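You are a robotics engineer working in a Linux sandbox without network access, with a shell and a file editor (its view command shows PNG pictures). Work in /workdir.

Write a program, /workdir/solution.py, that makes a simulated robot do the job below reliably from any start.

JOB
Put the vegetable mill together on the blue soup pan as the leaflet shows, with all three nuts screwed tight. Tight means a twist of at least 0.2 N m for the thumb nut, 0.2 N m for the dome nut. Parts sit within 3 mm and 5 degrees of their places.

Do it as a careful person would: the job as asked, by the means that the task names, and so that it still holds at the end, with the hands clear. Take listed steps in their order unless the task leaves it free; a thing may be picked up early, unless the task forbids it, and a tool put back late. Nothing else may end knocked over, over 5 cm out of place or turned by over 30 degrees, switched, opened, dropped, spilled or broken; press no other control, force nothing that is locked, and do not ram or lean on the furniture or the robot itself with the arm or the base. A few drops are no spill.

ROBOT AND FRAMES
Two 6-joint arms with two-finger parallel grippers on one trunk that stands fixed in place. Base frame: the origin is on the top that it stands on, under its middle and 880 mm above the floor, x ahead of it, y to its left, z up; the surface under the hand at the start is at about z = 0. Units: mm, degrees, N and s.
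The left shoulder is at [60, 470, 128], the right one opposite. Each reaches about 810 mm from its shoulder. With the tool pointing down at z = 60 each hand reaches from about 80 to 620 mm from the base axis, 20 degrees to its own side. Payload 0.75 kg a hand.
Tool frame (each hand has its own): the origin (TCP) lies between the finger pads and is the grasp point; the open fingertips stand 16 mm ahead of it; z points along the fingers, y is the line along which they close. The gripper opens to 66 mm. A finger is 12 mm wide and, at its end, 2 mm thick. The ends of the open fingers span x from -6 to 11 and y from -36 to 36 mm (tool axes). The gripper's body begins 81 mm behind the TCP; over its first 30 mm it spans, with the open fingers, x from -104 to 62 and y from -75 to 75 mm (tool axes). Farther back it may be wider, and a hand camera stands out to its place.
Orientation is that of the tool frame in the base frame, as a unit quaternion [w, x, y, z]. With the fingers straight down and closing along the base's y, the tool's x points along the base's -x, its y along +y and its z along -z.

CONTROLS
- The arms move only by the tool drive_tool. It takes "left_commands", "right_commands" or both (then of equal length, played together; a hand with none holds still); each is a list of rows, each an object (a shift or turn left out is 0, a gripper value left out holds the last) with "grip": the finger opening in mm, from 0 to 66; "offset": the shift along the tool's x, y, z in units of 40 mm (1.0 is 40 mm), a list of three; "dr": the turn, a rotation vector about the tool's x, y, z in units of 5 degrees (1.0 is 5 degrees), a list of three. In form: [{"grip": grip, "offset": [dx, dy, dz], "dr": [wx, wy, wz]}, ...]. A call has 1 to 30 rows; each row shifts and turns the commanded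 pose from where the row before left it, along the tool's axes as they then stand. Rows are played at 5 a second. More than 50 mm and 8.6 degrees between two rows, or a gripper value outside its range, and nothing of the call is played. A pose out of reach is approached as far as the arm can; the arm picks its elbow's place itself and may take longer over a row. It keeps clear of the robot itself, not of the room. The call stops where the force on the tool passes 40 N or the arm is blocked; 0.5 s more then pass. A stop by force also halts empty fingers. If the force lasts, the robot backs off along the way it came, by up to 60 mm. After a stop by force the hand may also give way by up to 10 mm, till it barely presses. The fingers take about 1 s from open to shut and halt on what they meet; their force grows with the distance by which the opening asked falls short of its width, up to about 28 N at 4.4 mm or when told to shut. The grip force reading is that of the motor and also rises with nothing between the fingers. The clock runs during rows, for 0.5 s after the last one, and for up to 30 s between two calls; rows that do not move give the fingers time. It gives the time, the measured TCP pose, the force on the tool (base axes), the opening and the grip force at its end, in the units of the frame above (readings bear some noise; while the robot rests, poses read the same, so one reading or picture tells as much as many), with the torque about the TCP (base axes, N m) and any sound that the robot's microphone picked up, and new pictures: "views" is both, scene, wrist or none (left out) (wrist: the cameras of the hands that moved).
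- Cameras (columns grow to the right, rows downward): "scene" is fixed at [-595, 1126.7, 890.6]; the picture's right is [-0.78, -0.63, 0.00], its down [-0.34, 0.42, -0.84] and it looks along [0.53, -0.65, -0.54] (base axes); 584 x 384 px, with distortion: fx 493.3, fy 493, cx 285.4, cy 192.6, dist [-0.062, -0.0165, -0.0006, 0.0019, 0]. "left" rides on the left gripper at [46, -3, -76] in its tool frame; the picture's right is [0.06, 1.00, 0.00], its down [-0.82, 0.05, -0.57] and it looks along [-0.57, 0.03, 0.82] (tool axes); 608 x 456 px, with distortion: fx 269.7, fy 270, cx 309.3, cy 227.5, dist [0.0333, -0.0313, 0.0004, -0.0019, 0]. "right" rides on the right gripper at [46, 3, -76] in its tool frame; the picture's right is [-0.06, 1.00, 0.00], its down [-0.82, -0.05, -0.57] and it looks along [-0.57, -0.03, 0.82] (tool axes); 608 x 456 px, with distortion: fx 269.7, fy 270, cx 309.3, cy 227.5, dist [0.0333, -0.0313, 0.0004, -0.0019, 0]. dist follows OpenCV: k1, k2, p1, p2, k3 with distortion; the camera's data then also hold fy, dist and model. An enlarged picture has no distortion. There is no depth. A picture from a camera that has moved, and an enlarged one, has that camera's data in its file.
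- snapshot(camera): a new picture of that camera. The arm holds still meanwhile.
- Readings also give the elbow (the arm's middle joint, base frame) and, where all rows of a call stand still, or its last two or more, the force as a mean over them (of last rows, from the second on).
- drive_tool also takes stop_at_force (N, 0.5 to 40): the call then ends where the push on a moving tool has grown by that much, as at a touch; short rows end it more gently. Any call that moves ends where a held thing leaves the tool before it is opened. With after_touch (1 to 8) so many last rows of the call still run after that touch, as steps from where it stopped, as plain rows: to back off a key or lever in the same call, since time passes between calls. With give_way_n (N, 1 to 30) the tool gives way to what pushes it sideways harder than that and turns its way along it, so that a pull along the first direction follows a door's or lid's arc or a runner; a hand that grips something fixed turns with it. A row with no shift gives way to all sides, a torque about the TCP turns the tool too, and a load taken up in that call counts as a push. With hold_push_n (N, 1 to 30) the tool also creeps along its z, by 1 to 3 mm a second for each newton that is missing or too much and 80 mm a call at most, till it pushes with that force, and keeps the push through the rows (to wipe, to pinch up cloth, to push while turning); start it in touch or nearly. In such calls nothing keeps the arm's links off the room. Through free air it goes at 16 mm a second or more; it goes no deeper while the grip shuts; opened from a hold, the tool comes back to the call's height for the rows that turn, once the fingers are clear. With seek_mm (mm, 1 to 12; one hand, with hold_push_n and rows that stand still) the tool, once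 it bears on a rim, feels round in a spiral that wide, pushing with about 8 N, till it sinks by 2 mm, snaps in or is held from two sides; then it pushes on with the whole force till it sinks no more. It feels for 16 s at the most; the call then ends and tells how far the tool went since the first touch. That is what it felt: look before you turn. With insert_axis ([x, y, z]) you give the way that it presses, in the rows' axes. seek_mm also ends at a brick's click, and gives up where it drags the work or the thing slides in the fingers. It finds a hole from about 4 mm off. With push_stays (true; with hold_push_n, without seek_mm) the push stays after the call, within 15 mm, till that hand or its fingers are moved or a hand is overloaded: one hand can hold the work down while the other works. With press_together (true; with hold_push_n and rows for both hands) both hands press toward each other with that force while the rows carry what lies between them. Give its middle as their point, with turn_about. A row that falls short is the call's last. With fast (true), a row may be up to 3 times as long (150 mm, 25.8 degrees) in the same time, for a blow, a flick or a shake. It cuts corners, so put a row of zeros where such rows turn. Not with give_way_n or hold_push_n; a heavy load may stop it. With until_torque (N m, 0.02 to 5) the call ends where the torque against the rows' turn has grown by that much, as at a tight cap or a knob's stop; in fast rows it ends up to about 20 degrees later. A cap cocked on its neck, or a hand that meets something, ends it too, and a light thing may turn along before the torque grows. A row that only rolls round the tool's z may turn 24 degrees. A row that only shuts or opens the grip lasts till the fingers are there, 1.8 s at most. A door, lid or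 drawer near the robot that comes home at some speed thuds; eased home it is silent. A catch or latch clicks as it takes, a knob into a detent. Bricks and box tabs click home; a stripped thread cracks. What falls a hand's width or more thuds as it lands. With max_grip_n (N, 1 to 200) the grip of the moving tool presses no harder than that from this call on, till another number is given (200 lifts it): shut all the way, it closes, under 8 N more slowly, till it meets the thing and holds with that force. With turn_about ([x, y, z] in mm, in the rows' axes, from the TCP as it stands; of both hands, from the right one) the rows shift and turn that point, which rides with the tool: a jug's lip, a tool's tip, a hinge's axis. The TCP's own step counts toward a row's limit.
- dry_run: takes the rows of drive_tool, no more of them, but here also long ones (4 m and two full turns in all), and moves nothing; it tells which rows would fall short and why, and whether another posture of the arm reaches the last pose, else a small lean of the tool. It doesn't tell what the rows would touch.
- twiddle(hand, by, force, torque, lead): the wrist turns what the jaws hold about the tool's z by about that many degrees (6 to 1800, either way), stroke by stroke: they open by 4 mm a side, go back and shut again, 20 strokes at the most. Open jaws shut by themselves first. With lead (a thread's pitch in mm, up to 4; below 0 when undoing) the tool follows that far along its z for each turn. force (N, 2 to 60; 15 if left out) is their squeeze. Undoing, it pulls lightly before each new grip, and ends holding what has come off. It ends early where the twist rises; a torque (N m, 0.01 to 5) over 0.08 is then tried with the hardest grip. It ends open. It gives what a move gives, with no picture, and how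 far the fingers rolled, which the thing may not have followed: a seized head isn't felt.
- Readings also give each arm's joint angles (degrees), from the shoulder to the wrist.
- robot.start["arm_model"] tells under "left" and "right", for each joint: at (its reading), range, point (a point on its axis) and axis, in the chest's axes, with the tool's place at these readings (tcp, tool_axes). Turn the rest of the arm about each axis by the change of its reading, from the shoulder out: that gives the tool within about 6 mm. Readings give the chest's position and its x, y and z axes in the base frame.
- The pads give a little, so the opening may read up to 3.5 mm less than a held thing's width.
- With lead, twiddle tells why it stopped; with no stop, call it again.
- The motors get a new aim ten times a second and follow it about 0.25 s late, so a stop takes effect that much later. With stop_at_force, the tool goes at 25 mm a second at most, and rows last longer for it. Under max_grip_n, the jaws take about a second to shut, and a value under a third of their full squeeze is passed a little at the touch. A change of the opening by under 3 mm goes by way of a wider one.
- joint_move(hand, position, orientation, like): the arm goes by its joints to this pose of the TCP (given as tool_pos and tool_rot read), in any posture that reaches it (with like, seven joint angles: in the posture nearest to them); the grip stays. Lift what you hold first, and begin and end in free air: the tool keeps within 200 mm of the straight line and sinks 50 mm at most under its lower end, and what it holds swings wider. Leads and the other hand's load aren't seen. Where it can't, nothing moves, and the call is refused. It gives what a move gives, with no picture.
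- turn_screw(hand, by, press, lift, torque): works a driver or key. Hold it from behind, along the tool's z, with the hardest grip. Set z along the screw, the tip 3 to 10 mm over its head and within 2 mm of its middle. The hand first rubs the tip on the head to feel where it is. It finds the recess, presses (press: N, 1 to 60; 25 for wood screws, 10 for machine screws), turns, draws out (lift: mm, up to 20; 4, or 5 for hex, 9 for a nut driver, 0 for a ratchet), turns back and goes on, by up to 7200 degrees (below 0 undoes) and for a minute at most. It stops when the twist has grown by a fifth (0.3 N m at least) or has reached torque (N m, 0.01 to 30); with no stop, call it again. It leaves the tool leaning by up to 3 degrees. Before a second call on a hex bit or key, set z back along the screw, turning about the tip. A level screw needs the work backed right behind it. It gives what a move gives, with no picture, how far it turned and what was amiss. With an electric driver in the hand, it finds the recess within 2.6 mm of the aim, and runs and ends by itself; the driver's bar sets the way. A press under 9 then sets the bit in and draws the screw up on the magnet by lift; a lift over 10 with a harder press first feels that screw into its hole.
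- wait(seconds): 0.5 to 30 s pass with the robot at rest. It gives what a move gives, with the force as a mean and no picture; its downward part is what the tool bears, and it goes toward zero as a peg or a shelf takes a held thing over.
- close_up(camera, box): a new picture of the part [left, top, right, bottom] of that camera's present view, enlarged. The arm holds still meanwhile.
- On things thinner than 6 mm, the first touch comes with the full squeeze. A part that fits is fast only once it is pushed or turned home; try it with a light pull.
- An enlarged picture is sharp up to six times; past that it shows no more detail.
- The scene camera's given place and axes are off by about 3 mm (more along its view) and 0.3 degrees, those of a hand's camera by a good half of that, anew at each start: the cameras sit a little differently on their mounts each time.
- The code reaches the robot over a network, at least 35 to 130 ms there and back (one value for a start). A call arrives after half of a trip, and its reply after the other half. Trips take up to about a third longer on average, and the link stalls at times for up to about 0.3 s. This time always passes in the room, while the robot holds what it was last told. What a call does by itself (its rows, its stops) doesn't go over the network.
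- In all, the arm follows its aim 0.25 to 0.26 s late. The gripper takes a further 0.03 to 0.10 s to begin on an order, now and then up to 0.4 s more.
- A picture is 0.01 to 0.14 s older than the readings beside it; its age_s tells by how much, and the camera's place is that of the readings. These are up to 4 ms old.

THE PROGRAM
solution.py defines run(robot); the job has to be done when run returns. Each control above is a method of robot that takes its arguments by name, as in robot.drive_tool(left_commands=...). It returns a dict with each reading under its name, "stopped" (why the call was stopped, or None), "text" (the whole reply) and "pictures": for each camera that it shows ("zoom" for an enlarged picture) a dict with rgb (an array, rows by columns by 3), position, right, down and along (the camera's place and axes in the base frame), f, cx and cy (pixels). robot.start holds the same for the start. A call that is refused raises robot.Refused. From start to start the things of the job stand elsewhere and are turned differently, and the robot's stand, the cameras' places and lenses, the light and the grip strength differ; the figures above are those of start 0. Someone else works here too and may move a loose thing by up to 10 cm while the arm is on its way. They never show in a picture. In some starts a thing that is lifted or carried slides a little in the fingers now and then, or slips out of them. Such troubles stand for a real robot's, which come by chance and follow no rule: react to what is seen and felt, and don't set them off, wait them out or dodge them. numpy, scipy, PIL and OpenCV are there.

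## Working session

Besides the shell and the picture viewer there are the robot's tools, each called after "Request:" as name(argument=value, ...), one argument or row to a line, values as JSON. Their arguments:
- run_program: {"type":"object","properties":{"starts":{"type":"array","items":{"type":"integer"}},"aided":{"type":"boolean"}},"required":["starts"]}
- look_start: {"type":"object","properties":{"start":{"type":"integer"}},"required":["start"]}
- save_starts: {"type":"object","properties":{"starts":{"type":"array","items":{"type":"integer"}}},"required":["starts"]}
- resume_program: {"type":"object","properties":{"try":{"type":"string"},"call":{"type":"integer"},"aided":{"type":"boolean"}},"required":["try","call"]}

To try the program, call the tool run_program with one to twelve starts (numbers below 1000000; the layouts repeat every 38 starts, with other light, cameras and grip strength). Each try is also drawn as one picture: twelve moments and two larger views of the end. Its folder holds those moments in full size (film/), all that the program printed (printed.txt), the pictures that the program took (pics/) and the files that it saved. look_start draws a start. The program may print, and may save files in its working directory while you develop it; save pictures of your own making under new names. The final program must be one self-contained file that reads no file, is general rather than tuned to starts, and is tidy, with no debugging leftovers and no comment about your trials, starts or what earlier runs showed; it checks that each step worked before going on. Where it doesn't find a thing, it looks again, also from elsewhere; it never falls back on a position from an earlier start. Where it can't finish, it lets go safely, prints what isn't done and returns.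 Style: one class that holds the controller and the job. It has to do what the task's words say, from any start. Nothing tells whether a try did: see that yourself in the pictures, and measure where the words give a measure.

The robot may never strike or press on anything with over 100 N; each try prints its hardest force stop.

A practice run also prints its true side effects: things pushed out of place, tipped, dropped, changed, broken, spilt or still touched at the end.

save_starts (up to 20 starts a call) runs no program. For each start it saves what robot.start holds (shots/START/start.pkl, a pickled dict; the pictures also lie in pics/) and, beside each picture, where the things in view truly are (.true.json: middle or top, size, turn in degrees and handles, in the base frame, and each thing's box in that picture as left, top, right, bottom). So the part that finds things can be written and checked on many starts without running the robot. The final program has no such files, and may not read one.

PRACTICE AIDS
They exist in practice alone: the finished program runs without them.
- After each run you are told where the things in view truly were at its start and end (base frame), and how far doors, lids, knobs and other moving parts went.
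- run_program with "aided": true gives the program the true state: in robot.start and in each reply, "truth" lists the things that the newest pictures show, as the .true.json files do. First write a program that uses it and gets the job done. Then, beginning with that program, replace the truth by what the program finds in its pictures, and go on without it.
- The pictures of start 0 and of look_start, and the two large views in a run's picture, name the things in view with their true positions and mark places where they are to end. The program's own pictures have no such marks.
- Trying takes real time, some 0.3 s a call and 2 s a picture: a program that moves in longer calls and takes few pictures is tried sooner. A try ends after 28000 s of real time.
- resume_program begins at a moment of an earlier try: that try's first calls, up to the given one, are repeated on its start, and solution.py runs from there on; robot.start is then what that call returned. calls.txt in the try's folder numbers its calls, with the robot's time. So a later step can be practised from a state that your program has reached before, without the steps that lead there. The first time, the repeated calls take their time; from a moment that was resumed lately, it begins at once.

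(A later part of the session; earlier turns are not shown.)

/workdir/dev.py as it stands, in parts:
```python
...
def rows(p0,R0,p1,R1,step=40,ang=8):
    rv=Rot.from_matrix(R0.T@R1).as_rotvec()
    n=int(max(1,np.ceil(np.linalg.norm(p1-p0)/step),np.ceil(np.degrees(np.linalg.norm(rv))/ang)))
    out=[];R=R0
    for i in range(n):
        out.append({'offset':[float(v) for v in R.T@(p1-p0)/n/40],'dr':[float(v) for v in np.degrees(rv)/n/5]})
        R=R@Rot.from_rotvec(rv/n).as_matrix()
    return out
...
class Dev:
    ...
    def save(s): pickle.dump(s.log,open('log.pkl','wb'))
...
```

Request:
run_program(
  starts=[0,38],
  aided=true,
)

```text
start 0: the program ran to its end; ended at 91 s after 46 calls; force stops 0; side effects: none; picture: runs/009_start0/film.png
truly, at the start (base frame, mm): enamel soup pan middle [360.0, 220.0, 43.0], turned -90.0 degrees; mill bowl middle [313.0, 549.0, 47.0], turned -154.0 degrees; sieve disc middle [288.0, 20.0, 18.0], turned 90.0 degrees; mill paddle middle [432.0, 20.0, 62.0], turned 90.0 degrees; mill spring middle [475.0, -138.0, 29.0], turned 90.0 degrees; cross bar middle [360.0, -83.0, 25.0], turned 0.0 degrees; mill crank middle [88.0, -71.0, 25.0], turned -55.0 degrees; thumb nut middle [428.0, -138.0, 17.0], turned 90.0 degrees; thumb nut middle [380.0, -138.0, 17.0], turned 90.0 degrees; dome nut middle [242.0, -132.0, 19.0], turned -36.0 degrees; mill parts board middle [360.0, -38.0, 13.0], turned -90.0 degrees; switch middle [552.0, -232.0, 22.0], turned to -7.0 degrees (shut -7.0, open 7.0); vegetable mill leaflet middle [322.0, -421.0, 133.0], turned -96.0 degrees; lid middle [669.0, -220.0, 120.0], turned to -0.0 degrees (shut 0.0, open 88.0); switch middle [614.0, 242.0, 20.0], turned to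 -7.0 degrees (shut -7.0, open 7.0); reamer middle [670.0, 40.0, 171.0], turned to 0.0 degrees (shut 0.0, open 90.0)
truly, at the end (base frame, mm): enamel soup pan middle [360.0, 220.0, 43.0], turned -90.0 degrees; mill bowl middle [313.0, 549.0, 47.0], turned -154.0 degrees; sieve disc middle [288.0, 20.0, 18.0], turned 90.0 degrees; mill paddle middle [432.0, 20.0, 62.0], turned 90.0 degrees; mill spring middle [475.0, -138.0, 29.0], turned 90.0 degrees; cross bar middle [360.0, -83.0, 25.0], turned 0.0 degrees; mill crank middle [88.0, -71.0, 25.0], turned -55.0 degrees; thumb nut middle [428.0, -138.0, 17.0], turned 90.0 degrees; thumb nut middle [380.0, -138.0, 17.0], turned 90.0 degrees; dome nut middle [242.0, -132.0, 19.0], turned -36.0 degrees; raclette pan middle [644.0, 426.0, 47.0], turned -90.0 degrees; raclette grill middle [690.0, 370.0, 59.0], turned -90.0 degrees; raclette pan middle [644.0, 314.0, 47.0], turned -90.0 degrees; sandwich press switch middle [539.0, 650.0, 28.0], turned to -7.0 degrees (shut -7.0, open 7.0); switch middle [614.0, 242.0, 20.0], turned to -7.0 degrees (shut -7.0, open 7.0); vegetable mill leaflet middle [322.0, -421.0, 133.0], turned -96.0 degrees
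truly, parts that move: switch turns from -7 (shut) to 7 (open) degrees: -7 at the start, -7 to -7 on the way, -7 at the end; lid turns from 0 (shut) to 88 (open) degrees: -0 at the start, -0 to -0 on the way, -0 at the end; switch turns from -7 (shut) to 7 (open) degrees: -7 at the start, -7 to -7 on the way, -7 at the end; reamer turns from 0 (shut) to 90 (open) degrees: 0 at the start, 0 to 0 on the way, 0 at the end; switch turns from -7 (shut) to 7 (open) degrees: -7 at the start, -7 to -7 on the way, -7 at the end; third upper bench drawer from the left slides from 0 (shut) to 405 (open) mm: 0 at the start, 0 to 0 on the way, 0 at the end; second upper bench drawer from the left slides from 0 (shut) to 405 (open) mm: 0 at the start, 0 to 0 on the way, 0 at the end; third lower bench drawer from the left slides from 0 (shut) to 405 (open) mm: -0 at the start, -0 to -0 on the way, -0 at the end
\nleft_elbow: [331.0, 481.0, 270.2]\nleft hand out of reach, approached as far as the arm can: row 1 (row 1: joint 6 at its end (1 is at the shoulder); short by 9.0 mm and 8.0 degrees)\nright_tool_pos: [248.0, -382.4, 338.6]\nright_tool_rot: [-0.002, 0.002, 1.0, 0.004]\nright_contact_force: [0.7, 0.7, -0.2]\nright_torque: [0.02, -0.02, -0.01]\nright_opening: 66.0\nright_grasp_force: 0.0\nright_joint angles: [24.4, -24.6, 0.0, 92.5, 0.6, 112.1, 24.8]\nright_elbow: [-3.9, -499.1, 426.0]\nleft joints allow a turn about the tool's z of: [350.0, 0.0]\nchest position: [0.1, 0.1, 127.9]\nchest axes: [[1.0, 0.0, 0.0], [0.0, 1.0, 0.0], [0.0, 0.0, 1.0]]"), (29, "clock: 59.2\nleft_tool_pos: [528.9, 496.4, 141.7]\nleft_tool_rot: [0.005, 1.0, -0.015, -0.021]\nleft_contact_force: [10.9, 0.2, 2.7]\nleft_torque: [0.02, 0.24, -0.03]\nleft_opening: 66.0\nleft_grasp_force: 0.1\nleft_joint angles: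 [-3.4, 24.9, 0.0, 71.7, 0.4, 85.9, 174.9]\nleft_elbow: [240.1, 481.0, 374.8]\nleft hand out of reach, approached as far as the arm can: row 12 (row 12: joint 6 at its end (1 is at the shoulder); short by 1.0 mm and 5.0 degrees)\nright_tool_pos: [247.9, -382.5, 338.8]\nright_tool_rot: [-0.001, 0.002, 1.0, 0.005]\nright_contact_force: [0.1, 0.3, 0.2]\nright_torque: [0.0, 0.0, 0.01]\nright_opening: 66.0\nright_grasp_force: 0.1\nright_joint angles: [24.4, -24.6, 0.0, 92.5, 0.6, 112.1, 24.8]\nright_elbow: [-5.0, -499.1, 425.8]\nleft joints allow a turn about the tool's z of: [350.0, 0.0]\nchest position: [0.1, 0.1, 127.9]\nchest axes: [[1.0, 0.0, 0.0], [0.0, 1.0, 0.0], [0.0, 0.0, 1.0]]"), (30, "clock: 60.9\nleft_tool_pos: [573.6, 468.6, 245.0]\nleft_tool_rot: [0.004, 0.949, -0.315, -0.005]\nleft_contact_force: [-7.0, -0.3, -1.7]\nleft_torque: [0.04, -0.18, 0.04]\nleft_opening: 66.0\nleft_grasp_force: 0.1\nleft_joint angles: [0.0, 45.2, 0.0, 15.4, 0.3, 120.1, 143.4]\nleft_elbow: [315.1, 470.0, 296.8]\nleft hand out of reach, approached as far as the arm can: row 5 (row 5: the arm is stretched; short by 4.0 mm and 1.0 degrees)\nright_tool_pos: [247.9, -382.5, 338.8]\nright_tool_rot: [-0.001, 0.002, 1.0, 0.005]\nright_contact_force: [0.5, 0.7, -0.1]\nright_torque: [0.0, -0.04, -0.04]\nright_opening: 66.0\nright_grasp_force: 0.1\nright_joint angles: [24.4, -24.7, 0.0, 92.5, 0.6, 112.1, 24.8]\nright_elbow: [-5.0, -499.1, 425.8]\nleft joints allow a turn about the tool's z of: [310.0, -30.0]\nchest position: [0.1, 0.1, 127.9]\nchest axes: [[1.0, 0.0, 0.0], [0.0, 1.0, 0.0], [0.0, 0.0, 1.0]]")]

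start 38: the program ran to its end; ended at 94 s after 46 calls; force stops 0; side effects: none; picture: runs/009_start38/film.png
truly, at the start (base frame, mm): enamel soup pan middle [360.0, 220.0, 43.0], turned -90.0 degrees; mill bowl middle [313.0, 549.0, 47.0], turned -154.0 degrees; sieve disc middle [288.0, 20.0, 18.0], turned 90.0 degrees; mill paddle middle [432.0, 20.0, 62.0], turned 90.0 degrees; mill spring middle [475.0, -138.0, 29.0], turned 90.0 degrees; cross bar middle [360.0, -83.0, 25.0], turned 0.0 degrees; mill crank middle [88.0, -71.0, 25.0], turned -55.0 degrees; thumb nut middle [428.0, -138.0, 17.0], turned 90.0 degrees; thumb nut middle [380.0, -138.0, 17.0], turned 90.0 degrees; dome nut middle [242.0, -132.0, 19.0], turned -36.0 degrees; mill parts board middle [360.0, -38.0, 13.0], turned -90.0 degrees; vegetable mill leaflet middle [322.0, -421.0, 133.0], turned -96.0 degrees; switch middle [552.0, -232.0, 22.0], turned to -7.0 degrees (shut -7.0, open 7.0); reamer middle [670.0, 40.0, 171.0], turned to 0.0 degrees (shut 0.0, open 90.0); switch middle [614.0, 242.0, 20.0], turned to -7.0 degrees (shut -7.0, open 7.0); citrus press middle [641.0, 40.0, 108.0], turned -90.0 degrees
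truly, at the end (base frame, mm): enamel soup pan middle [360.0, 220.0, 43.0], turned -90.0 degrees; mill bowl middle [313.0, 549.0, 47.0], turned -154.0 degrees; sieve disc middle [288.0, 20.0, 18.0], turned 90.0 degrees; mill paddle middle [432.0, 20.0, 62.0], turned 90.0 degrees; mill spring middle [475.0, -138.0, 29.0], turned 90.0 degrees; cross bar middle [360.0, -83.0, 25.0], turned 0.0 degrees; mill crank middle [88.0, -71.0, 25.0], turned -55.0 degrees; thumb nut middle [428.0, -138.0, 17.0], turned 90.0 degrees; thumb nut middle [380.0, -138.0, 17.0], turned 90.0 degrees; dome nut middle [242.0, -132.0, 19.0], turned -36.0 degrees; raclette pan middle [644.0, 426.0, 47.0], turned -90.0 degrees; raclette grill middle [690.0, 370.0, 59.0], turned -90.0 degrees; raclette pan middle [644.0, 314.0, 47.0], turned -90.0 degrees; sandwich press switch middle [539.0, 650.0, 28.0], turned to -7.0 degrees (shut -7.0, open 7.0); switch middle [614.0, 242.0, 20.0], turned to -7.0 degrees (shut -7.0, open 7.0); vegetable mill leaflet middle [322.0, -421.0, 133.0], turned -96.0 degrees
truly, parts that move: switch turns from -7 (shut) to 7 (open) degrees: -7 at the start, -7 to -7 on the way, -7 at the end; reamer turns from 0 (shut) to 90 (open) degrees: 0 at the start, 0 to 0 on the way, 0 at the end; switch turns from -7 (shut) to 7 (open) degrees: -7 at the start, -7 to -7 on the way, -7 at the end; lid turns from 0 (shut) to 88 (open) degrees: -0 at the start, -0 to -0 on the way, -0 at the end; third upper bench drawer from the left slides from 0 (shut) to 405 (open) mm: 0 at the start, 0 to 0 on the way, 0 at the end; switch turns from -7 (shut) to 7 (open) degrees: -7 at the start, -7 to -7 on the way, -7 at the end; second upper bench drawer from the left slides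 from 0 (shut) to 405 (open) mm: 0 at the start, 0 to 0 on the way, 0 at the end; third lower bench drawer from the left slides from 0 (shut) to 405 (open) mm: -0 at the start, -0 to -0 on the way, -0 at the end
_elbow: [331.0, 481.8, 269.9]\nleft hand out of reach, approached as far as the arm can: row 1 (row 1: joint 6 at its end (1 is at the shoulder); short by 9.0 mm and 8.0 degrees)\nright_tool_pos: [249.0, -382.0, 339.9]\nright_tool_rot: [-0.002, 0.002, 1.0, 0.006]\nright_contact_force: [0.9, 1.1, 0.0]\nright_torque: [-0.02, 0.0, 0.0]\nright_opening: 66.0\nright_grasp_force: 0.0\nright_joint angles: [24.2, -24.4, 0.0, 92.1, 0.8, 112.2, 24.7]\nright_elbow: [-3.9, -499.0, 426.0]\nleft joints allow a turn about the tool's z of: [350.0, 0.0]\nchest position: [-0.0, -0.1, 127.9]\nchest axes: [[1.0, 0.0, 0.0], [0.0, 1.0, 0.0], [0.0, 0.0, 1.0]]"), (29, "clock: 60.4\nleft_tool_pos: [529.2, 497.6, 140.4]\nleft_tool_rot: [0.004, 1.0, -0.01, -0.022]\nleft_contact_force: [1.5, 0.6, -3.1]\nleft_torque: [0.07, -0.22, -0.04]\nleft_opening: 66.0\nleft_grasp_force: 0.0\nleft_joint angles: [-3.5, 25.0, 0.0, 71.7, 0.3, 85.8, 175.3]\nleft_elbow: [240.0, 480.8, 374.9]\nleft hand out of reach, approached as far as the arm can: row 12 (row 12: joint 6 at its end (1 is at the shoulder); short by 2.0 mm and 5.0 degrees)\nright_tool_pos: [248.8, -382.1, 340.0]\nright_tool_rot: [-0.002, 0.002, 1.0, 0.006]\nright_contact_force: [-0.7, 0.1, -0.2]\nright_torque: [0.02, 0.0, -0.02]\nright_opening: 66.0\nright_grasp_force: 0.1\nright_joint angles: [24.2, -24.4, 0.0, 92.1, 0.8, 112.2, 24.7]\nright_elbow: [-3.9, -499.0, 426.0]\nleft joints allow a turn about the tool's z of: [350.0, 0.0]\nchest position: [-0.0, -0.1, 127.9]\nchest axes: [[1.0, 0.0, 0.0], [0.0, 1.0, 0.0], [0.0, 0.0, 1.0]]"), (30, "clock: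 62.5\nleft_tool_pos: [573.7, 470.1, 245.7]\nleft_tool_rot: [0.006, 0.949, -0.316, -0.004]\nleft_contact_force: [-5.1, 0.6, -1.4]\nleft_torque: [0.07, -0.21, 0.03]\nleft_opening: 66.0\nleft_grasp_force: 0.1\nleft_joint angles: [-0.2, 45.5, 0.0, 14.5, 0.6, 120.5, 143.1]\nleft_elbow: [316.0, 470.9, 296.0]\nleft hand out of reach, approached as far as the arm can: row 6 (row 6: the arm is stretched; short by 23.0 mm and 8.0 degrees)\nright_tool_pos: [248.8, -382.4, 339.9]\nright_tool_rot: [-0.001, 0.002, 1.0, 0.006]\nright_contact_force: [0.7, 1.7, 0.5]\nright_torque: [0.0, -0.01, -0.03]\nright_opening: 66.0\nright_grasp_force: 0.0\nright_joint angles: [24.2, -24.5, 0.0, 92.1, 0.8, 112.2, 24.7]\nright_elbow: [-3.9, -499.0, 426.0]\nleft joints allow a turn about the tool's z of: [310.0, -30.0]\nchest position: [-0.0, -0.1, 127.9]\nchest axes: [[1.0, 0.0, 0.0], [0.0, 1.0, 0.0], [0.0, 0.0, 1.0]]")]
```

```bash
cd /workdir; head -8 runs/009_start0/printed.txt | cut -c1-600; python3 - <<'E'
import pickle,numpy as np
from PIL import Image, ImageDraw
L=pickle.load(open('runs/009_start0/log.pkl','rb'))
ims=[(n,c,p['rgb']) for n,name,k,r in L for c,p in r.get('pictures',{}).items()]
S=Image.new('RGB',(243*8,182*5))
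for i,(n,c,a) in enumerate(ims[:40]):
    im=Image.fromarray(a).resize((243,182),Image.LANCZOS); ImageDraw.Draw(im).text((3,3),f'{n}{c[0]}',fill=(255,0,255)); S.paste(im,((i%8)*243,(i//8)*182))
S.save('v/s1.png')
E
```

```text
1  left pos [303.1 194.6 247.5] err [  3.1  -5.4 -12.5] rot [1.  0.9 0. ] F [4.8, -7.4, 2.9] T [-0.15, -0.12, 0.07] op 66.0 0.0 
0.9
2  left pos [302.8 195.9 246.8] err [  2.8  -4.1 -11.2] rot [1.3 1.3 0. ] F [5.7, -6.6, 3.9] T [-0.02, -0.08, 0.02] op 66.0 0.0 
1.7
every row is in reach dict_keys(['stopped', 'text', 'every row is in reach', 'truth', 'pictures'])
[(24, "clock: 49.3\nleft_tool_pos: [358.0, 400.5, 178.8]\nleft_tool_rot: [0.002, 0.988, -0.156, -0.005]\nleft_contact_force: [-7.1, 2.4, -3.5]\nleft_torque: [-0.01, -0.21, -0.02]\nleft_opening: 66.0\nleft_grasp_force: 0.1\nleft_joint angles: [13.0, -8.8, 0.0, 109.4, 0.2, 79.9, 174.9]\nleft_elbow: [73.2, 467.0, 434.0]\nleft hand out of reach, approached as far as the arm can: row 10 (row 10: joint 6 at its end (1 is at the shoulder); short by 5.0 mm and 4.0 degrees)\nright_tool_pos: [248.1, -382.4, 338.5]\nright_tool_rot: [-0.002, 0.002, 1.0, 0.004]\nright_contact_force: [1.3, 0.4, 0.0]\nright_
```

View /workdir/v/s1.png

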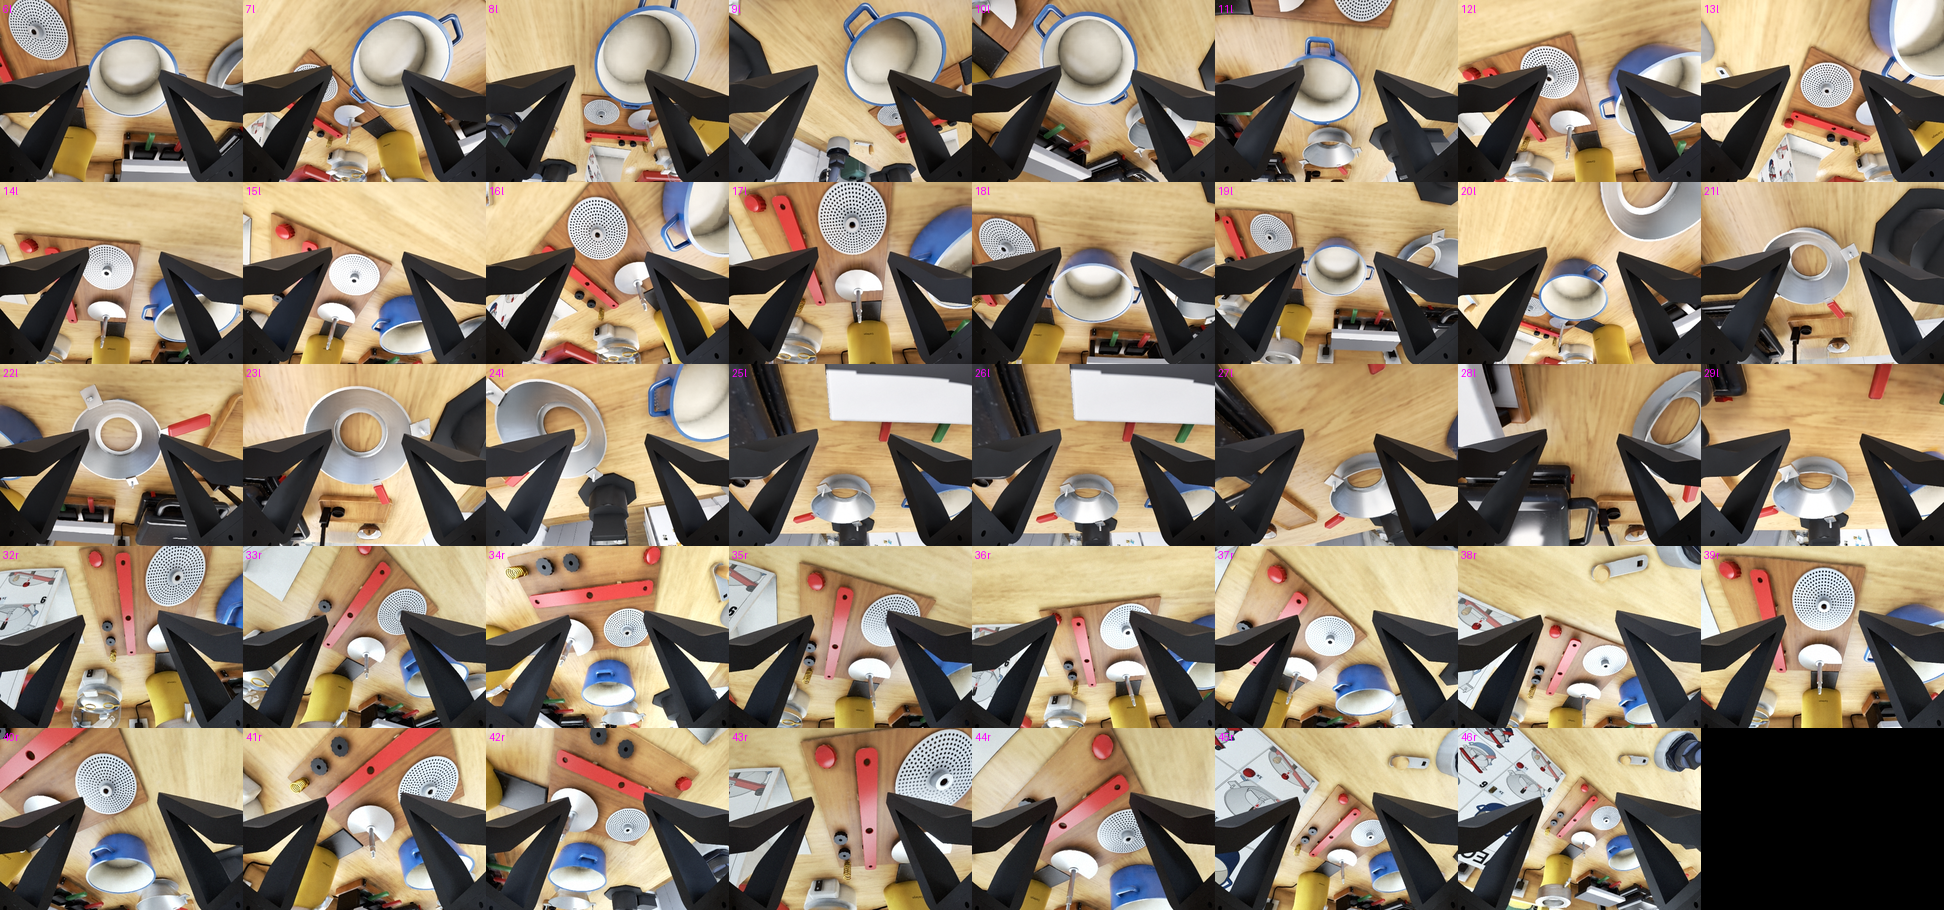

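```bash
cd /workdir; cat > geo.py <<'E'
import numpy as np, cv2
def rx(a):
    c,s=np.cos(a),np.sin(a); return np.array([[1,0,0],[0,c,-s],[0,s,c]])
def ry(a):
    c,s=np.cos(a),np.sin(a); return np.array([[c,0,s],[0,1,0],[-s,0,c]])
def rz(a):
    c,s=np.cos(a),np.sin(a); return np.array([[c,-s,0],[s,c,0],[0,0,1]])
def exp(v): return cv2.Rodrigues(np.array(v,float))[0]
from scipy.spatial.transform import Rotation as Rot
def log(R): return Rot.from_matrix(R).as_rotvec()
def frame(p=(0,0,0),R=None):
    T=np.eye(4); T[:3,3]=p
    if R is not None: T[:3,:3]=R
    return T
UP,FORE,TOOL,CR=305.94,300.,200.,np.arctan2(60,300)
SH={'left':np.array([60,470,128.]),'right':np.array([60,-470,128.])}
def fk(h,q,jac=False):
    R0=rz(q[0]); e=SH[h]+R0@ry(q[1]+CR)[:,2]*UP
    R2=R0@ry(q[1]+q[2]); w=e+R2[:,2]*FORE
    R3=R2@rz(q[3]); R=R3@ry(q[4])@rz(q[5]); p=w+R[:,2]*TOOL
    if not jac: return frame(p,R)
    A=np.array([[0,0,1],R0[:,1],R0[:,1],R2[:,2],R3[:,1],R[:,2]]); O=np.array([SH[h],SH[h],e,w,w,w])
    return frame(p,R),np.c_[np.cross(A,p-O),A].T
def ik(h,T):
    w=T[:3,3]-T[:3,2]*TOOL-SH[h]; d=np.linalg.norm(w)
    a0=np.arctan2(w[1],w[0])
    bend=np.arccos(np.clip((d*d-UP*UP-FORE*FORE)/(2*UP*FORE),-1,1))
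    up=np.arccos(w[2]/d)-np.arctan2(FORE*np.sin(bend),UP+FORE*np.cos(bend))
    M=(rz(a0)@ry(up+bend)).T@T[:3,:3]
    return np.array([a0,up-CR,bend+CR,np.arctan2(M[1,2],M[0,2]),np.arccos(M[2,2]),np.arctan2(M[2,1],-M[2,0])])
def rpose(r,h):
    q=r[h+'_tool_rot']; return frame(r[h+'_tool_pos'],Rot.from_quat([q[1],q[2],q[3],q[0]]).as_matrix())
E
python3 - <<'E'
import pickle,numpy as np
from geo import *
np.set_printoptions(precision=2,suppress=True,linewidth=150)
L=pickle.load(open('runs/009_start0/log.pkl','rb'))
for h,sg in (('left',-1),('right',1)):
    E=np.array([np.degrees(ik(h,rpose(r,h)))-np.array(r[h+'_joint angles'])[[0,1,3,4,5,6]]*[sg,1,1,sg,1,sg] for n,name,k,r in L if name=='drive_tool'])
    print(h,E.mean(0),E.std(0))
for f,st in (('runs/008_start0',0),('runs/008_start7',7)):
    L=pickle.load(open(f+'/log.pkl','rb')); s=pickle.load(open(f'shots/{st}/start.pkl','rb'))
    C={h:rpose(s,h) for h in SH}; D=[]
    for n,name,k,r in L:
        h='left' if 'left_commands' in k else 'right'
        for row in k[h+'_commands']: C[h]=C[h]@frame(np.array(row['offset'])*40,exp(np.radians(row['dr'])*5))
        q=ik(h,rpose(r,h)); J=fk(h,q,True)[1]
        D.append(np.r_[ik(h,C[h])-q,J.T@np.r_[np.array(r[h+'_contact_force'])/1000,r[h+'_torque']]])
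    D=np.array(D).reshape(4,36,12)[:,3:]
    for b in D:
        b=b-b.mean(0)
        print('K',-(b[:,:6]*b[:,6:]).sum(0)/(b[:,:6]**2).sum(0),'1/',-(b[:,6:]**2).sum(0)/(b[:,:6]*b[:,6:]).sum(0),'half',np.degrees(b[[5,6,7,8,30,31,32],:6].mean(0)-b[17:25,:6].mean(0))/2)
print(np.degrees(D[3][:,:6]).T)
print([pickle.load(open(f'shots/{i}/start.pkl','rb'))['chest position'] for i in (6,13,17,30)], [pickle.load(open(f'shots/{i}/start.pkl','rb'))['arm_model']['left']['point'][1] for i in range(0,38,6)])
E
```

```text
left [-0.    0.01 -0.16  0.03  0.14 -0.06] [0.04 0.32 0.63 0.07 0.34 0.06]
right [ 0.02 -0.07  0.04 -0.02  0.02  0.09] [0.05 0.05 0.05 0.05 0.07 0.06]
K [28.02 59.89 98.2  23.59 62.96  0.46] 1/ [182.13  86.83 135.88  55.59 236.24  52.06] half [-0.08  0.9   0.67 -0.22  0.15 -0.16]
K [  9.13  77.19 127.38  20.43  31.97   2.69] 1/ [331.57  84.48 171.74  63.46  70.58  16.65] half [-0.17  0.97  0.42 -0.15  0.38 -0.09]
K [ 30.08  62.59 103.43  22.95  15.34  -0.16] 1/ [ 378.01   90.79  135.44   70.31  934.11 -214.52] half [0.06 0.93 0.61 0.18 0.16 0.14]
K [ 17.7   66.58 123.35  26.83  41.2    1.22] 1/ [146.62  75.69 164.51  60.34 120.05  64.41] half [0.15 1.02 0.53 0.13 0.16 0.09]
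K [ 37.66  67.45 134.09  21.23  80.18   0.9 ] 1/ [169.33  92.32 175.46  57.67 162.28  41.07] half [-0.07  0.96  0.5  -0.26  0.29 -0.15]
K [ 25.77  62.26 157.19  29.89  45.49   3.6 ] 1/ [161.91  69.42 197.44  86.33 157.97  18.02] half [-0.12  1.04  0.42 -0.11  0.27 -0.09]
K [ 36.28  61.19 135.93  22.39  59.23   0.39] 1/ [181.88  78.51 208.39  79.37 189.2   62.39] half [0.01 0.94 0.41 0.22 0.27 0.11]
K [ 30.01  75.55 133.71  32.    36.01   7.  ] 1/ [192.7   81.29 143.82  82.19  99.41  14.6 ] half [0.14 0.8  0.49 0.11 0.31 0.2 ]
[[-0.26 -0.05 -0.05 -0.07 -0.26 -0.29 -0.03  0.08  0.18 -0.15 -0.25 -0.15 -0.3  -0.35 -0.26 -0.15 -0.2  -0.33 -0.26 -0.13 -0.17 -0.45 -0.28 -0.41
  -0.35 -0.11 -0.07 -0.13 -0.04 -0.23 -0.14 -0.06  0.07]
 [ 0.43  0.44  0.55  0.52  0.51  0.64  0.55  0.69  0.58  0.03 -0.52 -1.04 -1.12 -0.98 -0.98 -0.98 -1.06 -0.91 -0.95 -0.86 -0.97 -0.95 -0.97 -0.91
  -1.28 -0.66 -0.12  0.37  0.73  0.89  0.61  0.62  0.74]
 [ 0.33  0.57  0.48  0.47  0.47  0.46  0.55  0.38  0.51 -0.04 -0.34 -0.52 -0.28 -0.46 -0.4  -0.39 -0.43 -0.62 -0.46 -0.55 -0.33 -0.56 -0.54 -0.54
  -0.26  0.31  0.53  0.33  0.51  0.25  0.61  0.5   0.45]
 [ 0.31  0.57  0.57  0.62  0.75  0.67  0.48  0.5   0.53  0.14  0.45  0.16  0.54  0.46  0.35  0.2   0.17  0.59  0.36  0.22  0.14  0.68  0.26  0.4
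   0.43  0.65  0.52  0.71  0.48  0.89  0.77  0.6   0.67]
 [ 0.28  0.27  0.43  0.43  0.44  0.52  0.32  0.58  0.33 -0.06 -0.19 -0.03 -0.18 -0.25 -0.31 -0.31 -0.26 -0.15 -0.24 -0.19 -0.45 -0.21 -0.3  -0.18
  -0.38 -0.05  0.08  0.17  0.03  0.23  0.14  0.32  0.31]
 [-0.38 -0.29 -0.19 -0.25 -0.39 -0.51 -0.18 -0.19  0.01 -0.5  -0.6  -0.36 -0.79 -0.91 -0.65 -0.47 -0.49 -0.65 -0.58 -0.38 -0.46 -1.02 -0.66 -0.79
  -0.69 -0.19 -0.15 -0.2  -0.18 -0.45 -0.35 -0.36 -0.17]]
[[0.1, -0.1, 128.0], [-0.0, 0.0, 128.1], [0.0, -0.2, 127.9], [-0.1, 0.1, 128.1]] [[60.0, 470.0, 0.0], [60.0, 470.0, 0.0], [60.0, 470.0, 0.0], [60.0, 470.0, 0.0], [60.0, 470.0, 0.0], [60.0, 470.0, 0.0], [60.0, 470.0, 0.0]]
```

```bash
cd /workdir; cat > ctl.py <<'E'
import numpy as np, pickle
from types import SimpleNamespace as NS
from geo import *
rad=np.radians; deg=np.degrees
STIFF=np.array([70,75,145,45,75,15.])
BAND=rad([.1,.92,.48,.15,.25,.12])
LO=rad([-170,-100,20,-170,5,-172]); HI=rad([170,68,174,170,123,172])
DOWN=np.diag([-1.,1,-1])
def down(p,yaw,lean=0): return frame(p,rz(rad(yaw))@ry(-rad(lean))@DOWN)
class Ctl:
    def __init__(s,robot):
        s.robot=robot; s.log=[]; s.out=open('out.txt','w'); s.pics={}
        s.arm={h:NS(cmd=rpose(robot.start,h),centre=np.zeros(6)) for h in SH}
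        s.absorb(robot.start); s.log.append(('start',{},robot.start))
        s.T={}
        for x in robot.start.get('truth',[]): s.T.setdefault(x['name'],[]).append(x)
    def say(s,*a):
        with np.printoptions(precision=2,suppress=True,linewidth=200): print(len(s.log)-1,*a,file=s.out,flush=True)
    def absorb(s,r):
        s.pics.update(r.get('pictures',{}))
        if 'left_tool_pos' not in r: return
        s.r=r
        for h,a in s.arm.items():
            a.read=rpose(r,h); a.q=ik(h,a.read); a.J=fk(h,a.q,True)[1]
            a.felt=-a.J.T@np.r_[np.array(r[h+'_contact_force'])/1000,r[h+'_torque']]/STIFF
            a.opening=r[h+'_opening']
    def call(s,name,**k):
        r=getattr(s.robot,name)(**k); s.log.append((name,k,r)); s.absorb(r); return r
    def save(s): pickle.dump(s.log,open('log.pkl','wb'))
    def lag(s,h):
        a=s.arm[h]; return ik(h,a.cmd)-a.q-a.centre
    def send(s,h,qs,grip=None,**k):
        a=s.arm[h]; rows=[]; q0=a.q
        for q in qs:
            T=fk(h,np.clip(q,LO,HI)); d=np.linalg.inv(a.cmd)@T; a.cmd=T
            rows.append({'offset':(d[:3,3]/40).tolist(),'dr':(deg(log(d[:3,:3]))/5).tolist()})
        if grip is not None: rows[0]['grip']=grip
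        for i in range(0,len(rows),30):
            r=s.call('drive_tool',**{h+'_commands':rows[i:i+30]},**(k if i+30>=len(rows) else {}))
            if r['stopped'] or 'out of reach' in r['text']:
                s.say('STOP',r['stopped'],[l for l in r['text'].split('\n') if 'reach' in l])
                a.cmd=fk(h,a.q+a.centre+a.felt); return r
        gain=np.clip(.2+np.abs(a.q-q0).max()*2,0,.7)
        a.centre=a.centre+gain*(s.lag(h)-a.felt)
        return r
    def follow(s,h,path,**k):
        a=s.arm[h]; lag=s.lag(h); q=a.q; qs=[]; anchor=a.q.copy()
        for n in path:
            d=n-anchor; go=np.abs(d)>rad(.04)
            lag=np.where(go,np.where(d*lag>0,np.sign(d)*np.clip(np.abs(lag),.8*BAND,1.3*BAND),np.sign(d)*.8*BAND),lag)
            anchor=np.where(go,n,anchor)
            qs.append(anchor+a.centre+lag)
        return s.send(h,qs,**k)
    def line(s,h,T,step=30,**k):
        a=s.arm[h]; v=log(a.read[:3,:3].T@T[:3,:3]); d=T[:3,3]-a.read[:3,3]
        n=int(max(1,np.ceil(np.linalg.norm(d)/step),np.ceil(deg(np.linalg.norm(v))/6)))
        return s.follow(h,[ik(h,frame(a.read[:3,3]+d*t,a.read[:3,:3]@exp(v*t))) for t in np.arange(1,n+1)/n],**k)
    def swing(s,h,T,**k):
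        a=s.arm[h]; q0=a.q; q1=ik(h,T)
        def cyl(T,q):
            w=T[:3,3]-SH[h]; return np.r_[np.arctan2(w[1],w[0]),np.hypot(w[0],w[1]),w[2]], rz(-q[0])@T[:3,:3]@rz(-q[5])
        c0,M0=cyl(a.read,q0); c1,M1=cyl(T,q1); v=log(M0.T@M1)
        def at(t):
            c=c0+(c1-c0)*t; q=q0+(q1-q0)*t
            return frame(SH[h]+[c[1]*np.cos(c[0]),c[1]*np.sin(c[0]),c[2]],rz(q[0])@M0@exp(v*t)@rz(q[5]))
        P=[at(t) for t in np.linspace(0,1,21)]
        n=int(np.ceil(20*max(max(np.linalg.norm(b[:3,3]-a_[:3,3])/30,deg(np.linalg.norm(log(a_[:3,:3].T@b[:3,:3])))/6) for a_,b in zip(P,P[1:]))))
        return s.follow(h,[ik(h,at(t)) for t in np.arange(1,n+1)/n],**k)
    def err(s,h,T):
        a=s.arm[h]; return np.r_[a.read[:3,3]-T[:3,3],deg(log(a.read[:3,:3]@T[:3,:3].T))]
    def travel(s,h,T,z=200,**k):
        a=s.arm[h]; z=max(z,a.read[2,3],T[2,3])
        if a.read[2,3]<z-20: U=a.read.copy(); U[2,3]=z; s.line(h,U)
        if T[2,3]<z-20: U=T.copy(); U[2,3]=z; s.swing(h,U); return s.line(h,T,**k)
        return s.swing(h,T,**k)
    def zoom(s,c,P,half):
        p=s.pics[c]; d=np.array(P)-p['position']
        u=np.array([p['cx'],p['cy']])+p['f']*np.array([d@p['right'],d@p['down']])/(d@p['along'])
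        H,W=p['rgb'].shape[:2]; hh=half*H/W
        u=np.clip(u,[half,hh],[W-half,H-hh])
        return s.call('close_up',camera=c,box=[int(u[0]-half),int(u[1]-hh),int(u[0]+half),int(u[1]+hh)])
E
cat > solution.py <<'E'
import sys; sys.path.insert(0,'/workdir')
from ctl import *
def run(robot):
    c=Ctl(robot); h='left'
    for T in [down([330,170,200],0),down([360,60,170],-30),down([350,300,170],40),down([200,30,60],-30)]:
        c.travel(h,T); c.say('arrive',c.err(h,T),deg(c.lag(h)),deg(c.arm[h].centre))
        for i in range(5):
            c.line(h,T); c.say('settle',c.err(h,T),deg(c.lag(h)))
        for i in range(4):
            T[2,3]-=5; c.line(h,T,step=2); c.say('down',c.err(h,T),deg(c.lag(h)))
    # side views
    c.travel(h,down([215,-30,70],-90,35),views='both'); 
    c.zoom(h,[267,-188,30],60)
    c.zoom('scene',[215,-30,150],110)
    c.travel(h,down([300,-25,110],0,35),views='wrist'); c.zoom(h,[432,-30,60],130); c.zoom(h,[432,-30,95],51); c.zoom(h,[432,-30,25],60)
    c.travel(h,down([170,-10,50],0,35),views='wrist'); c.zoom(h,[288,-30,18],100); c.zoom(h,[432,-30,60],80)
    c.travel(h,down([200,330,70],50,35),views='wrist'); c.zoom(h,[347,470,50],150)
    c.travel(h,down([300,470,170],0),views='wrist')
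    c.travel(h,down([330,480,140],90),views='wrist')
    c.travel(h,down([330,470,140],0),views='wrist')
    c.travel(h,down([330,470,140],-90),views='wrist')
    c.travel(h,down([330,590,140],0),views='wrist')
    c.travel(h,down([170,130,200],-90),views='wrist')
    for g in (45,25,10,0):
        c.call('drive_tool',left_commands=[{'grip':g},{},{},{}],views='wrist')
    c.zoom('scene',[170,130,270],110)
    c.zoom('scene',[347,490,50],60); c.zoom('scene',[332,178,43],55)
    c.save()
E
```

```text
(no output)
```

Request:
run_program(
  starts=[1],
  aided=true,
)

```text
start 1: the program crashed; ended at 57 s after 53 calls; force stops 0; side effects: none; picture: runs/010_start1/film.png
truly, at the start (base frame, mm): enamel soup pan middle [332.0, 178.0, 43.0], turned -84.0 degrees; mill bowl middle [347.0, 508.0, 47.0], turned -170.0 degrees; sieve disc middle [288.0, -30.0, 18.0], turned 90.0 degrees; mill paddle middle [432.0, -30.0, 62.0], turned 90.0 degrees; mill spring middle [475.0, -188.0, 29.0], turned 90.0 degrees; cross bar middle [360.0, -133.0, 25.0], turned 0.0 degrees; mill crank middle [267.0, -188.0, 34.0], turned -180.0 degrees; thumb nut middle [121.0, -135.0, 8.0], turned 80.0 degrees; thumb nut middle [83.0, -202.0, 8.0], turned 25.0 degrees; dome nut middle [391.0, -188.0, 19.0], turned 41.0 degrees; mill parts board middle [360.0, -88.0, 13.0], turned -90.0 degrees; vegetable mill leaflet middle [353.0, -459.0, 133.0], turned -92.0 degrees; switch middle [552.0, -282.0, 22.0], turned to -7.0 degrees (shut -7.0, open 7.0); lid middle [669.0, -270.0, 120.0], turned to -0.0 degrees (shut 0.0, open 88.0); reamer middle [670.0, -10.0, 171.0], turned to 0.0 degrees (shut 0.0, open 90.0); switch middle [614.0, 192.0, 20.0], turned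 to -7.0 degrees (shut -7.0, open 7.0)
truly, at the end (base frame, mm): enamel soup pan middle [332.0, 178.0, 43.0], turned -84.0 degrees; mill bowl middle [347.0, 508.0, 47.0], turned -170.0 degrees; sieve disc middle [288.0, -30.0, 18.0], turned 90.0 degrees; mill paddle middle [432.0, -30.0, 62.0], turned 90.0 degrees; mill spring middle [475.0, -188.0, 29.0], turned 90.0 degrees; cross bar middle [360.0, -133.0, 25.0], turned 0.0 degrees; mill crank middle [267.0, -188.0, 34.0], turned -180.0 degrees; thumb nut middle [121.0, -135.0, 8.0], turned 80.0 degrees; thumb nut middle [83.0, -202.0, 8.0], turned 25.0 degrees; dome nut middle [391.0, -188.0, 19.0], turned 41.0 degrees; mill parts board middle [360.0, -88.0, 13.0], turned -90.0 degrees; third upper bench drawer from the left middle [163.0, -17.0, -126.0], slid to 0.0 (shut 0.0, open 405.0); vegetable mill leaflet middle [353.0, -459.0, 133.0], turned -92.0 degrees; third lower bench drawer from the left middle [162.0, -17.0, -261.0], slid to -0.0 (shut 0.0, open 405.0); switch middle [552.0, -282.0, 22.0], turned to -7.0 degrees (shut -7.0, open 7.0); lid middle [669.0, -270.0, 120.0], turned to -0.0 degrees (shut 0.0, open 88.0)
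truly, parts that move: switch turns from -7 (shut) to 7 (open) degrees: -7 at the start, -7 to -7 on the way, -7 at the end; lid turns from 0 (shut) to 88 (open) degrees: -0 at the start, -0 to -0 on the way, -0 at the end; reamer turns from 0 (shut) to 90 (open) degrees: 0 at the start, 0 to 0 on the way, 0 at the end; switch turns from -7 (shut) to 7 (open) degrees: -7 at the start, -7 to -7 on the way, -7 at the end; switch turns from -7 (shut) to 7 (open) degrees: -7 at the start, -7 to -7 on the way, -7 at the end; third upper bench drawer from the left slides from 0 (shut) to 405 (open) mm: 0 at the start, 0 to 0 on the way, 0 at the end; second upper bench drawer from the left slides from 0 (shut) to 405 (open) mm: 0 at the start, 0 to 0 on the way, 0 at the end; third lower bench drawer from the left slides from 0 (shut) to 405 (open) mm: -0 at the start, -0 to -0 on the way, -0 at the end
Traceback (most recent call last):
  File "solution.py", line 15, in run
    c.travel(h,down([300,-25,110],0,35),views='wrist'); c.zoom(h,[432,-30,60],130); c.zoom(h,[432,-30,95],51); c.zoom(h,[432,-30,25],60)
    ~~~~~~~~^^^^^^^^^^^^^^^^^^^^^^^^^^^^^^^^^^^^^^^^^^
  File "/workdir/ctl.py", line 73, in travel
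    if a.read[2,3]<z-20: U=a.read.copy(); U[2,3]=z; s.line(h,U)
                                                    ~~~~~~^^^^^
  File "/workdir/ctl.py", line 57, in line
    return s.follow(h,[ik(h,frame(a.read[:3,3]+d*t,a.read[:3,:3]@exp(v*t))) for t in np.arange(1,n+1)/n],**k)
           ~~~~~~~~^^^^^^^^^^^^^^^^^^^^^^^^^^^^^^^^^^^^^^^^^^^^^^^^^^^^^^^^^^^^^^^^^^^^^^^^^^^^^^^^^^^^^^^^^^
  File "/workdir/ctl.py", line 53, in follow
    return s.send(h,qs,**k)
           ~~~~~~^^^^^^^^^^
  File "/workdir/ctl.py", line 39, in send
    r=s.call('drive_tool',**{h+'_commands':rows[i:i+30]},**(k if i+30>=len(rows) else {}))
  File "/workdir/ctl.py", line 28, in call
    r=getattr(s.robot,name)(**k); s.log.append((name,k,r)); s.absorb(r); return r
Refused: row 1 steps farther than a row can; nothing moved
```

```bash
cd /workdir; cat runs/010_start1/out.txt | cut -c1-170
```

```text
2 arrive [ 2.3  -3.4   3.9  -1.37 -1.03  0.23] [-0.05 -0.09  0.97  0.08  1.28  0.04] [-0.18 -1.01 -0.71  0.25 -1.31 -0.13]
3 settle [ 2.5  -3.    3.1  -1.15 -1.15  0.11] [-0.08  0.95  0.66 -0.02  1.27  0.25]
4 settle [ 2.6  -3.1   3.   -1.15 -1.26 -0.23] [ 0.16  1.22  0.62 -0.22  1.35  0.05]
5 settle [ 1.7  -2.6   2.7  -1.15 -0.92  0.  ] [ 0.13  1.4   0.42 -0.1   1.1  -0.08]
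6 settle [ 2.6  -0.3   1.5  -0.57 -0.57  0.23] [-0.13  0.95 -0.49  0.05  0.48 -0.07]
7 settle [ 0.9  -1.    0.4  -0.23 -0.46  0.23] [-0.02  0.6  -0.67 -0.23  0.38  0.21]
8 down [ 0.2  -1.   -1.8   0.11  0.23 -0.23] [ 0.15  0.4   0.48 -0.01 -0.14 -0.02]
9 down [ 0.6  -0.5   0.2   0.    0.23 -0.11] [ 0.04 -0.68  0.84  0.22 -0.19 -0.28]
10 down [ 0.9  -0.3  -1.5   0.   -0.11 -0.11] [-0.12 -0.55  0.67  0.04  0.4  -0.22]
11 down [ 1.3  -1.   -0.5  -0.34 -0.34  0.23] [-0.02 -0.31  0.61 -0.07  0.54  0.02]
14 arrive [ -2.9    3.   -12.4    2.22   1.66  -0.27] [ 0.12 -0.74  0.59  0.06 -0.26  0.04] [-0.4   0.02 -0.02  0.05 -0.03  0.  ]
15 settle [ 0.1  -1.3  -7.6   0.56  0.32 -0.27] [ 0.16 -1.5  -0.39 -0.03  0.1  -0.24]
16 settle [-0.2  -0.9  -4.4   0.42  0.24 -0.27] [ 0.22 -1.72 -0.35 -0.12  0.12 -0.28]
17 settle [-0.9  -1.1  -2.1   0.14  0.08  0.09] [ 0.21 -1.09  0.43 -0.11  0.48  0.04]
18 settle [-1.   -1.   -1.8   0.14  0.08 -0.16] [ 0.24 -0.97  0.56 -0.07  0.7   0.13]
19 settle [-1.   -1.    0.4  -0.03 -0.11 -0.27] [ 0.27 -0.72  0.7  -0.09  0.62  0.04]
20 down [ 1.1  -4.5   4.5  -1.23 -0.62 -0.02] [ 0.19 -0.21  1.35  0.09  0.7   0.03]
21 down [ 3.7  -4.1   2.3  -1.54 -0.89 -0.02] [ 0.05  0.17  0.93  0.26  1.47 -0.06]
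22 down [ 3.   -3.9   3.3  -1.24 -1.09 -0.02] [-0.    0.8   0.85  0.03  1.4  -0.04]
23 down [ 1.8  -4.3   2.3  -1.29 -0.84 -0.02] [0.15 1.06 0.78 0.01 1.53 0.  ]
26 arrive [ 1.2   0.3   3.1  -0.53 -0.56  0.24] [-0.09  0.93  0.55  0.21  0.09 -0.2 ] [-0.02 -0.33 -0.29  0.44 -0.45 -0.32]
27 settle [ 1.4   0.7   0.   -0.24 -0.33  0.24] [-0.25  0.95  0.37  0.21  0.48 -0.17]
28 settle [ 1.    1.2  -0.3   0.08 -0.22  0.24] [-0.27  0.67 -0.57 -0.02  0.25 -0.03]
29 settle [ 0.8   0.4  -0.4  -0.28 -0.23  0.24] [-0.26  0.51 -0.74  0.01  0.42  0.1 ]
30 settle [-0.2   1.   -1.1   0.06  0.51 -0.12] [-0.28  0.28 -0.66  0.29 -0.14 -0.22]
31 settle [ 0.3   1.1  -0.8   0.24  0.33 -0.12] [-0.2  -0.94 -0.6   0.14 -0.49 -0.35]
32 down [ 0.2   0.1  -0.1   0.11  0.04 -0.23] [-0.11 -0.73  0.56 -0.2  -0.09 -0.32]
33 down [-0.9  -1.8  -2.3   0.14  0.29 -0.23] [ 0.15  0.45  0.49 -0.1  -0.05 -0.05]
34 down [-0.3  -1.1  -0.4   0.    0.   -0.01] [ 0.22 -0.52  0.59 -0.14  0.09  0.19]
35 down [ 0.5  -1.4   0.8  -0.28 -0.23  0.13] [0.18 0.76 0.66 0.02 0.05 0.32]
38 arrive [ -0.2    5.7  -11.9    2.73   0.45  -0.27] [ 0.1   0.03  0.34 -0.15 -0.46  0.06] [ 0.04  0.25  0.78 -0.46 -0.13  0.24]
39 settle [ -0.8    3.3  -12.7    1.59   0.64  -0.02] [ 0.09 -1.55  0.39  0.02  0.11 -0.22]
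40 settle [-0.4   0.9  -1.7  -0.06 -0.22  0.09] [-0.04 -1.01 -0.73 -0.1   0.56  0.04]
41 settle [-0.3   0.4  -1.1  -0.27  0.31 -0.02] [-0.03  0.42 -1.06  0.22  0.37 -0.2 ]
42 settle [ 0.    1.8  -2.3   0.47 -0.01 -0.02] [-0.07  0.33 -0.91  0.03 -0.05 -0.11]
43 settle [-0.4   0.5  -1.3   0.25  0.05 -0.02] [-0.01 -0.9  -0.69 -0.12 -0.37  0.09]
44 down [-1.2   2.8  -5.1   0.92  0.35 -0.27] [ 0.07  0.44  0.17 -0.05 -0.41 -0.16]
45 down [-0.8   1.8  -1.1   0.5   0.1   0.09] [ 0.09 -0.49  0.35  0.06 -0.34 -0.02]
46 down [-0.5   0.5  -0.4   0.03  0.11  0.09] [ 0.03  0.81  0.27 -0.04 -0.19  0.13]
47 down [ 0.3  -0.3  -0.5  -0.14 -0.08 -0.02] [0.07 0.95 0.39 0.08 0.11 0.08]
```

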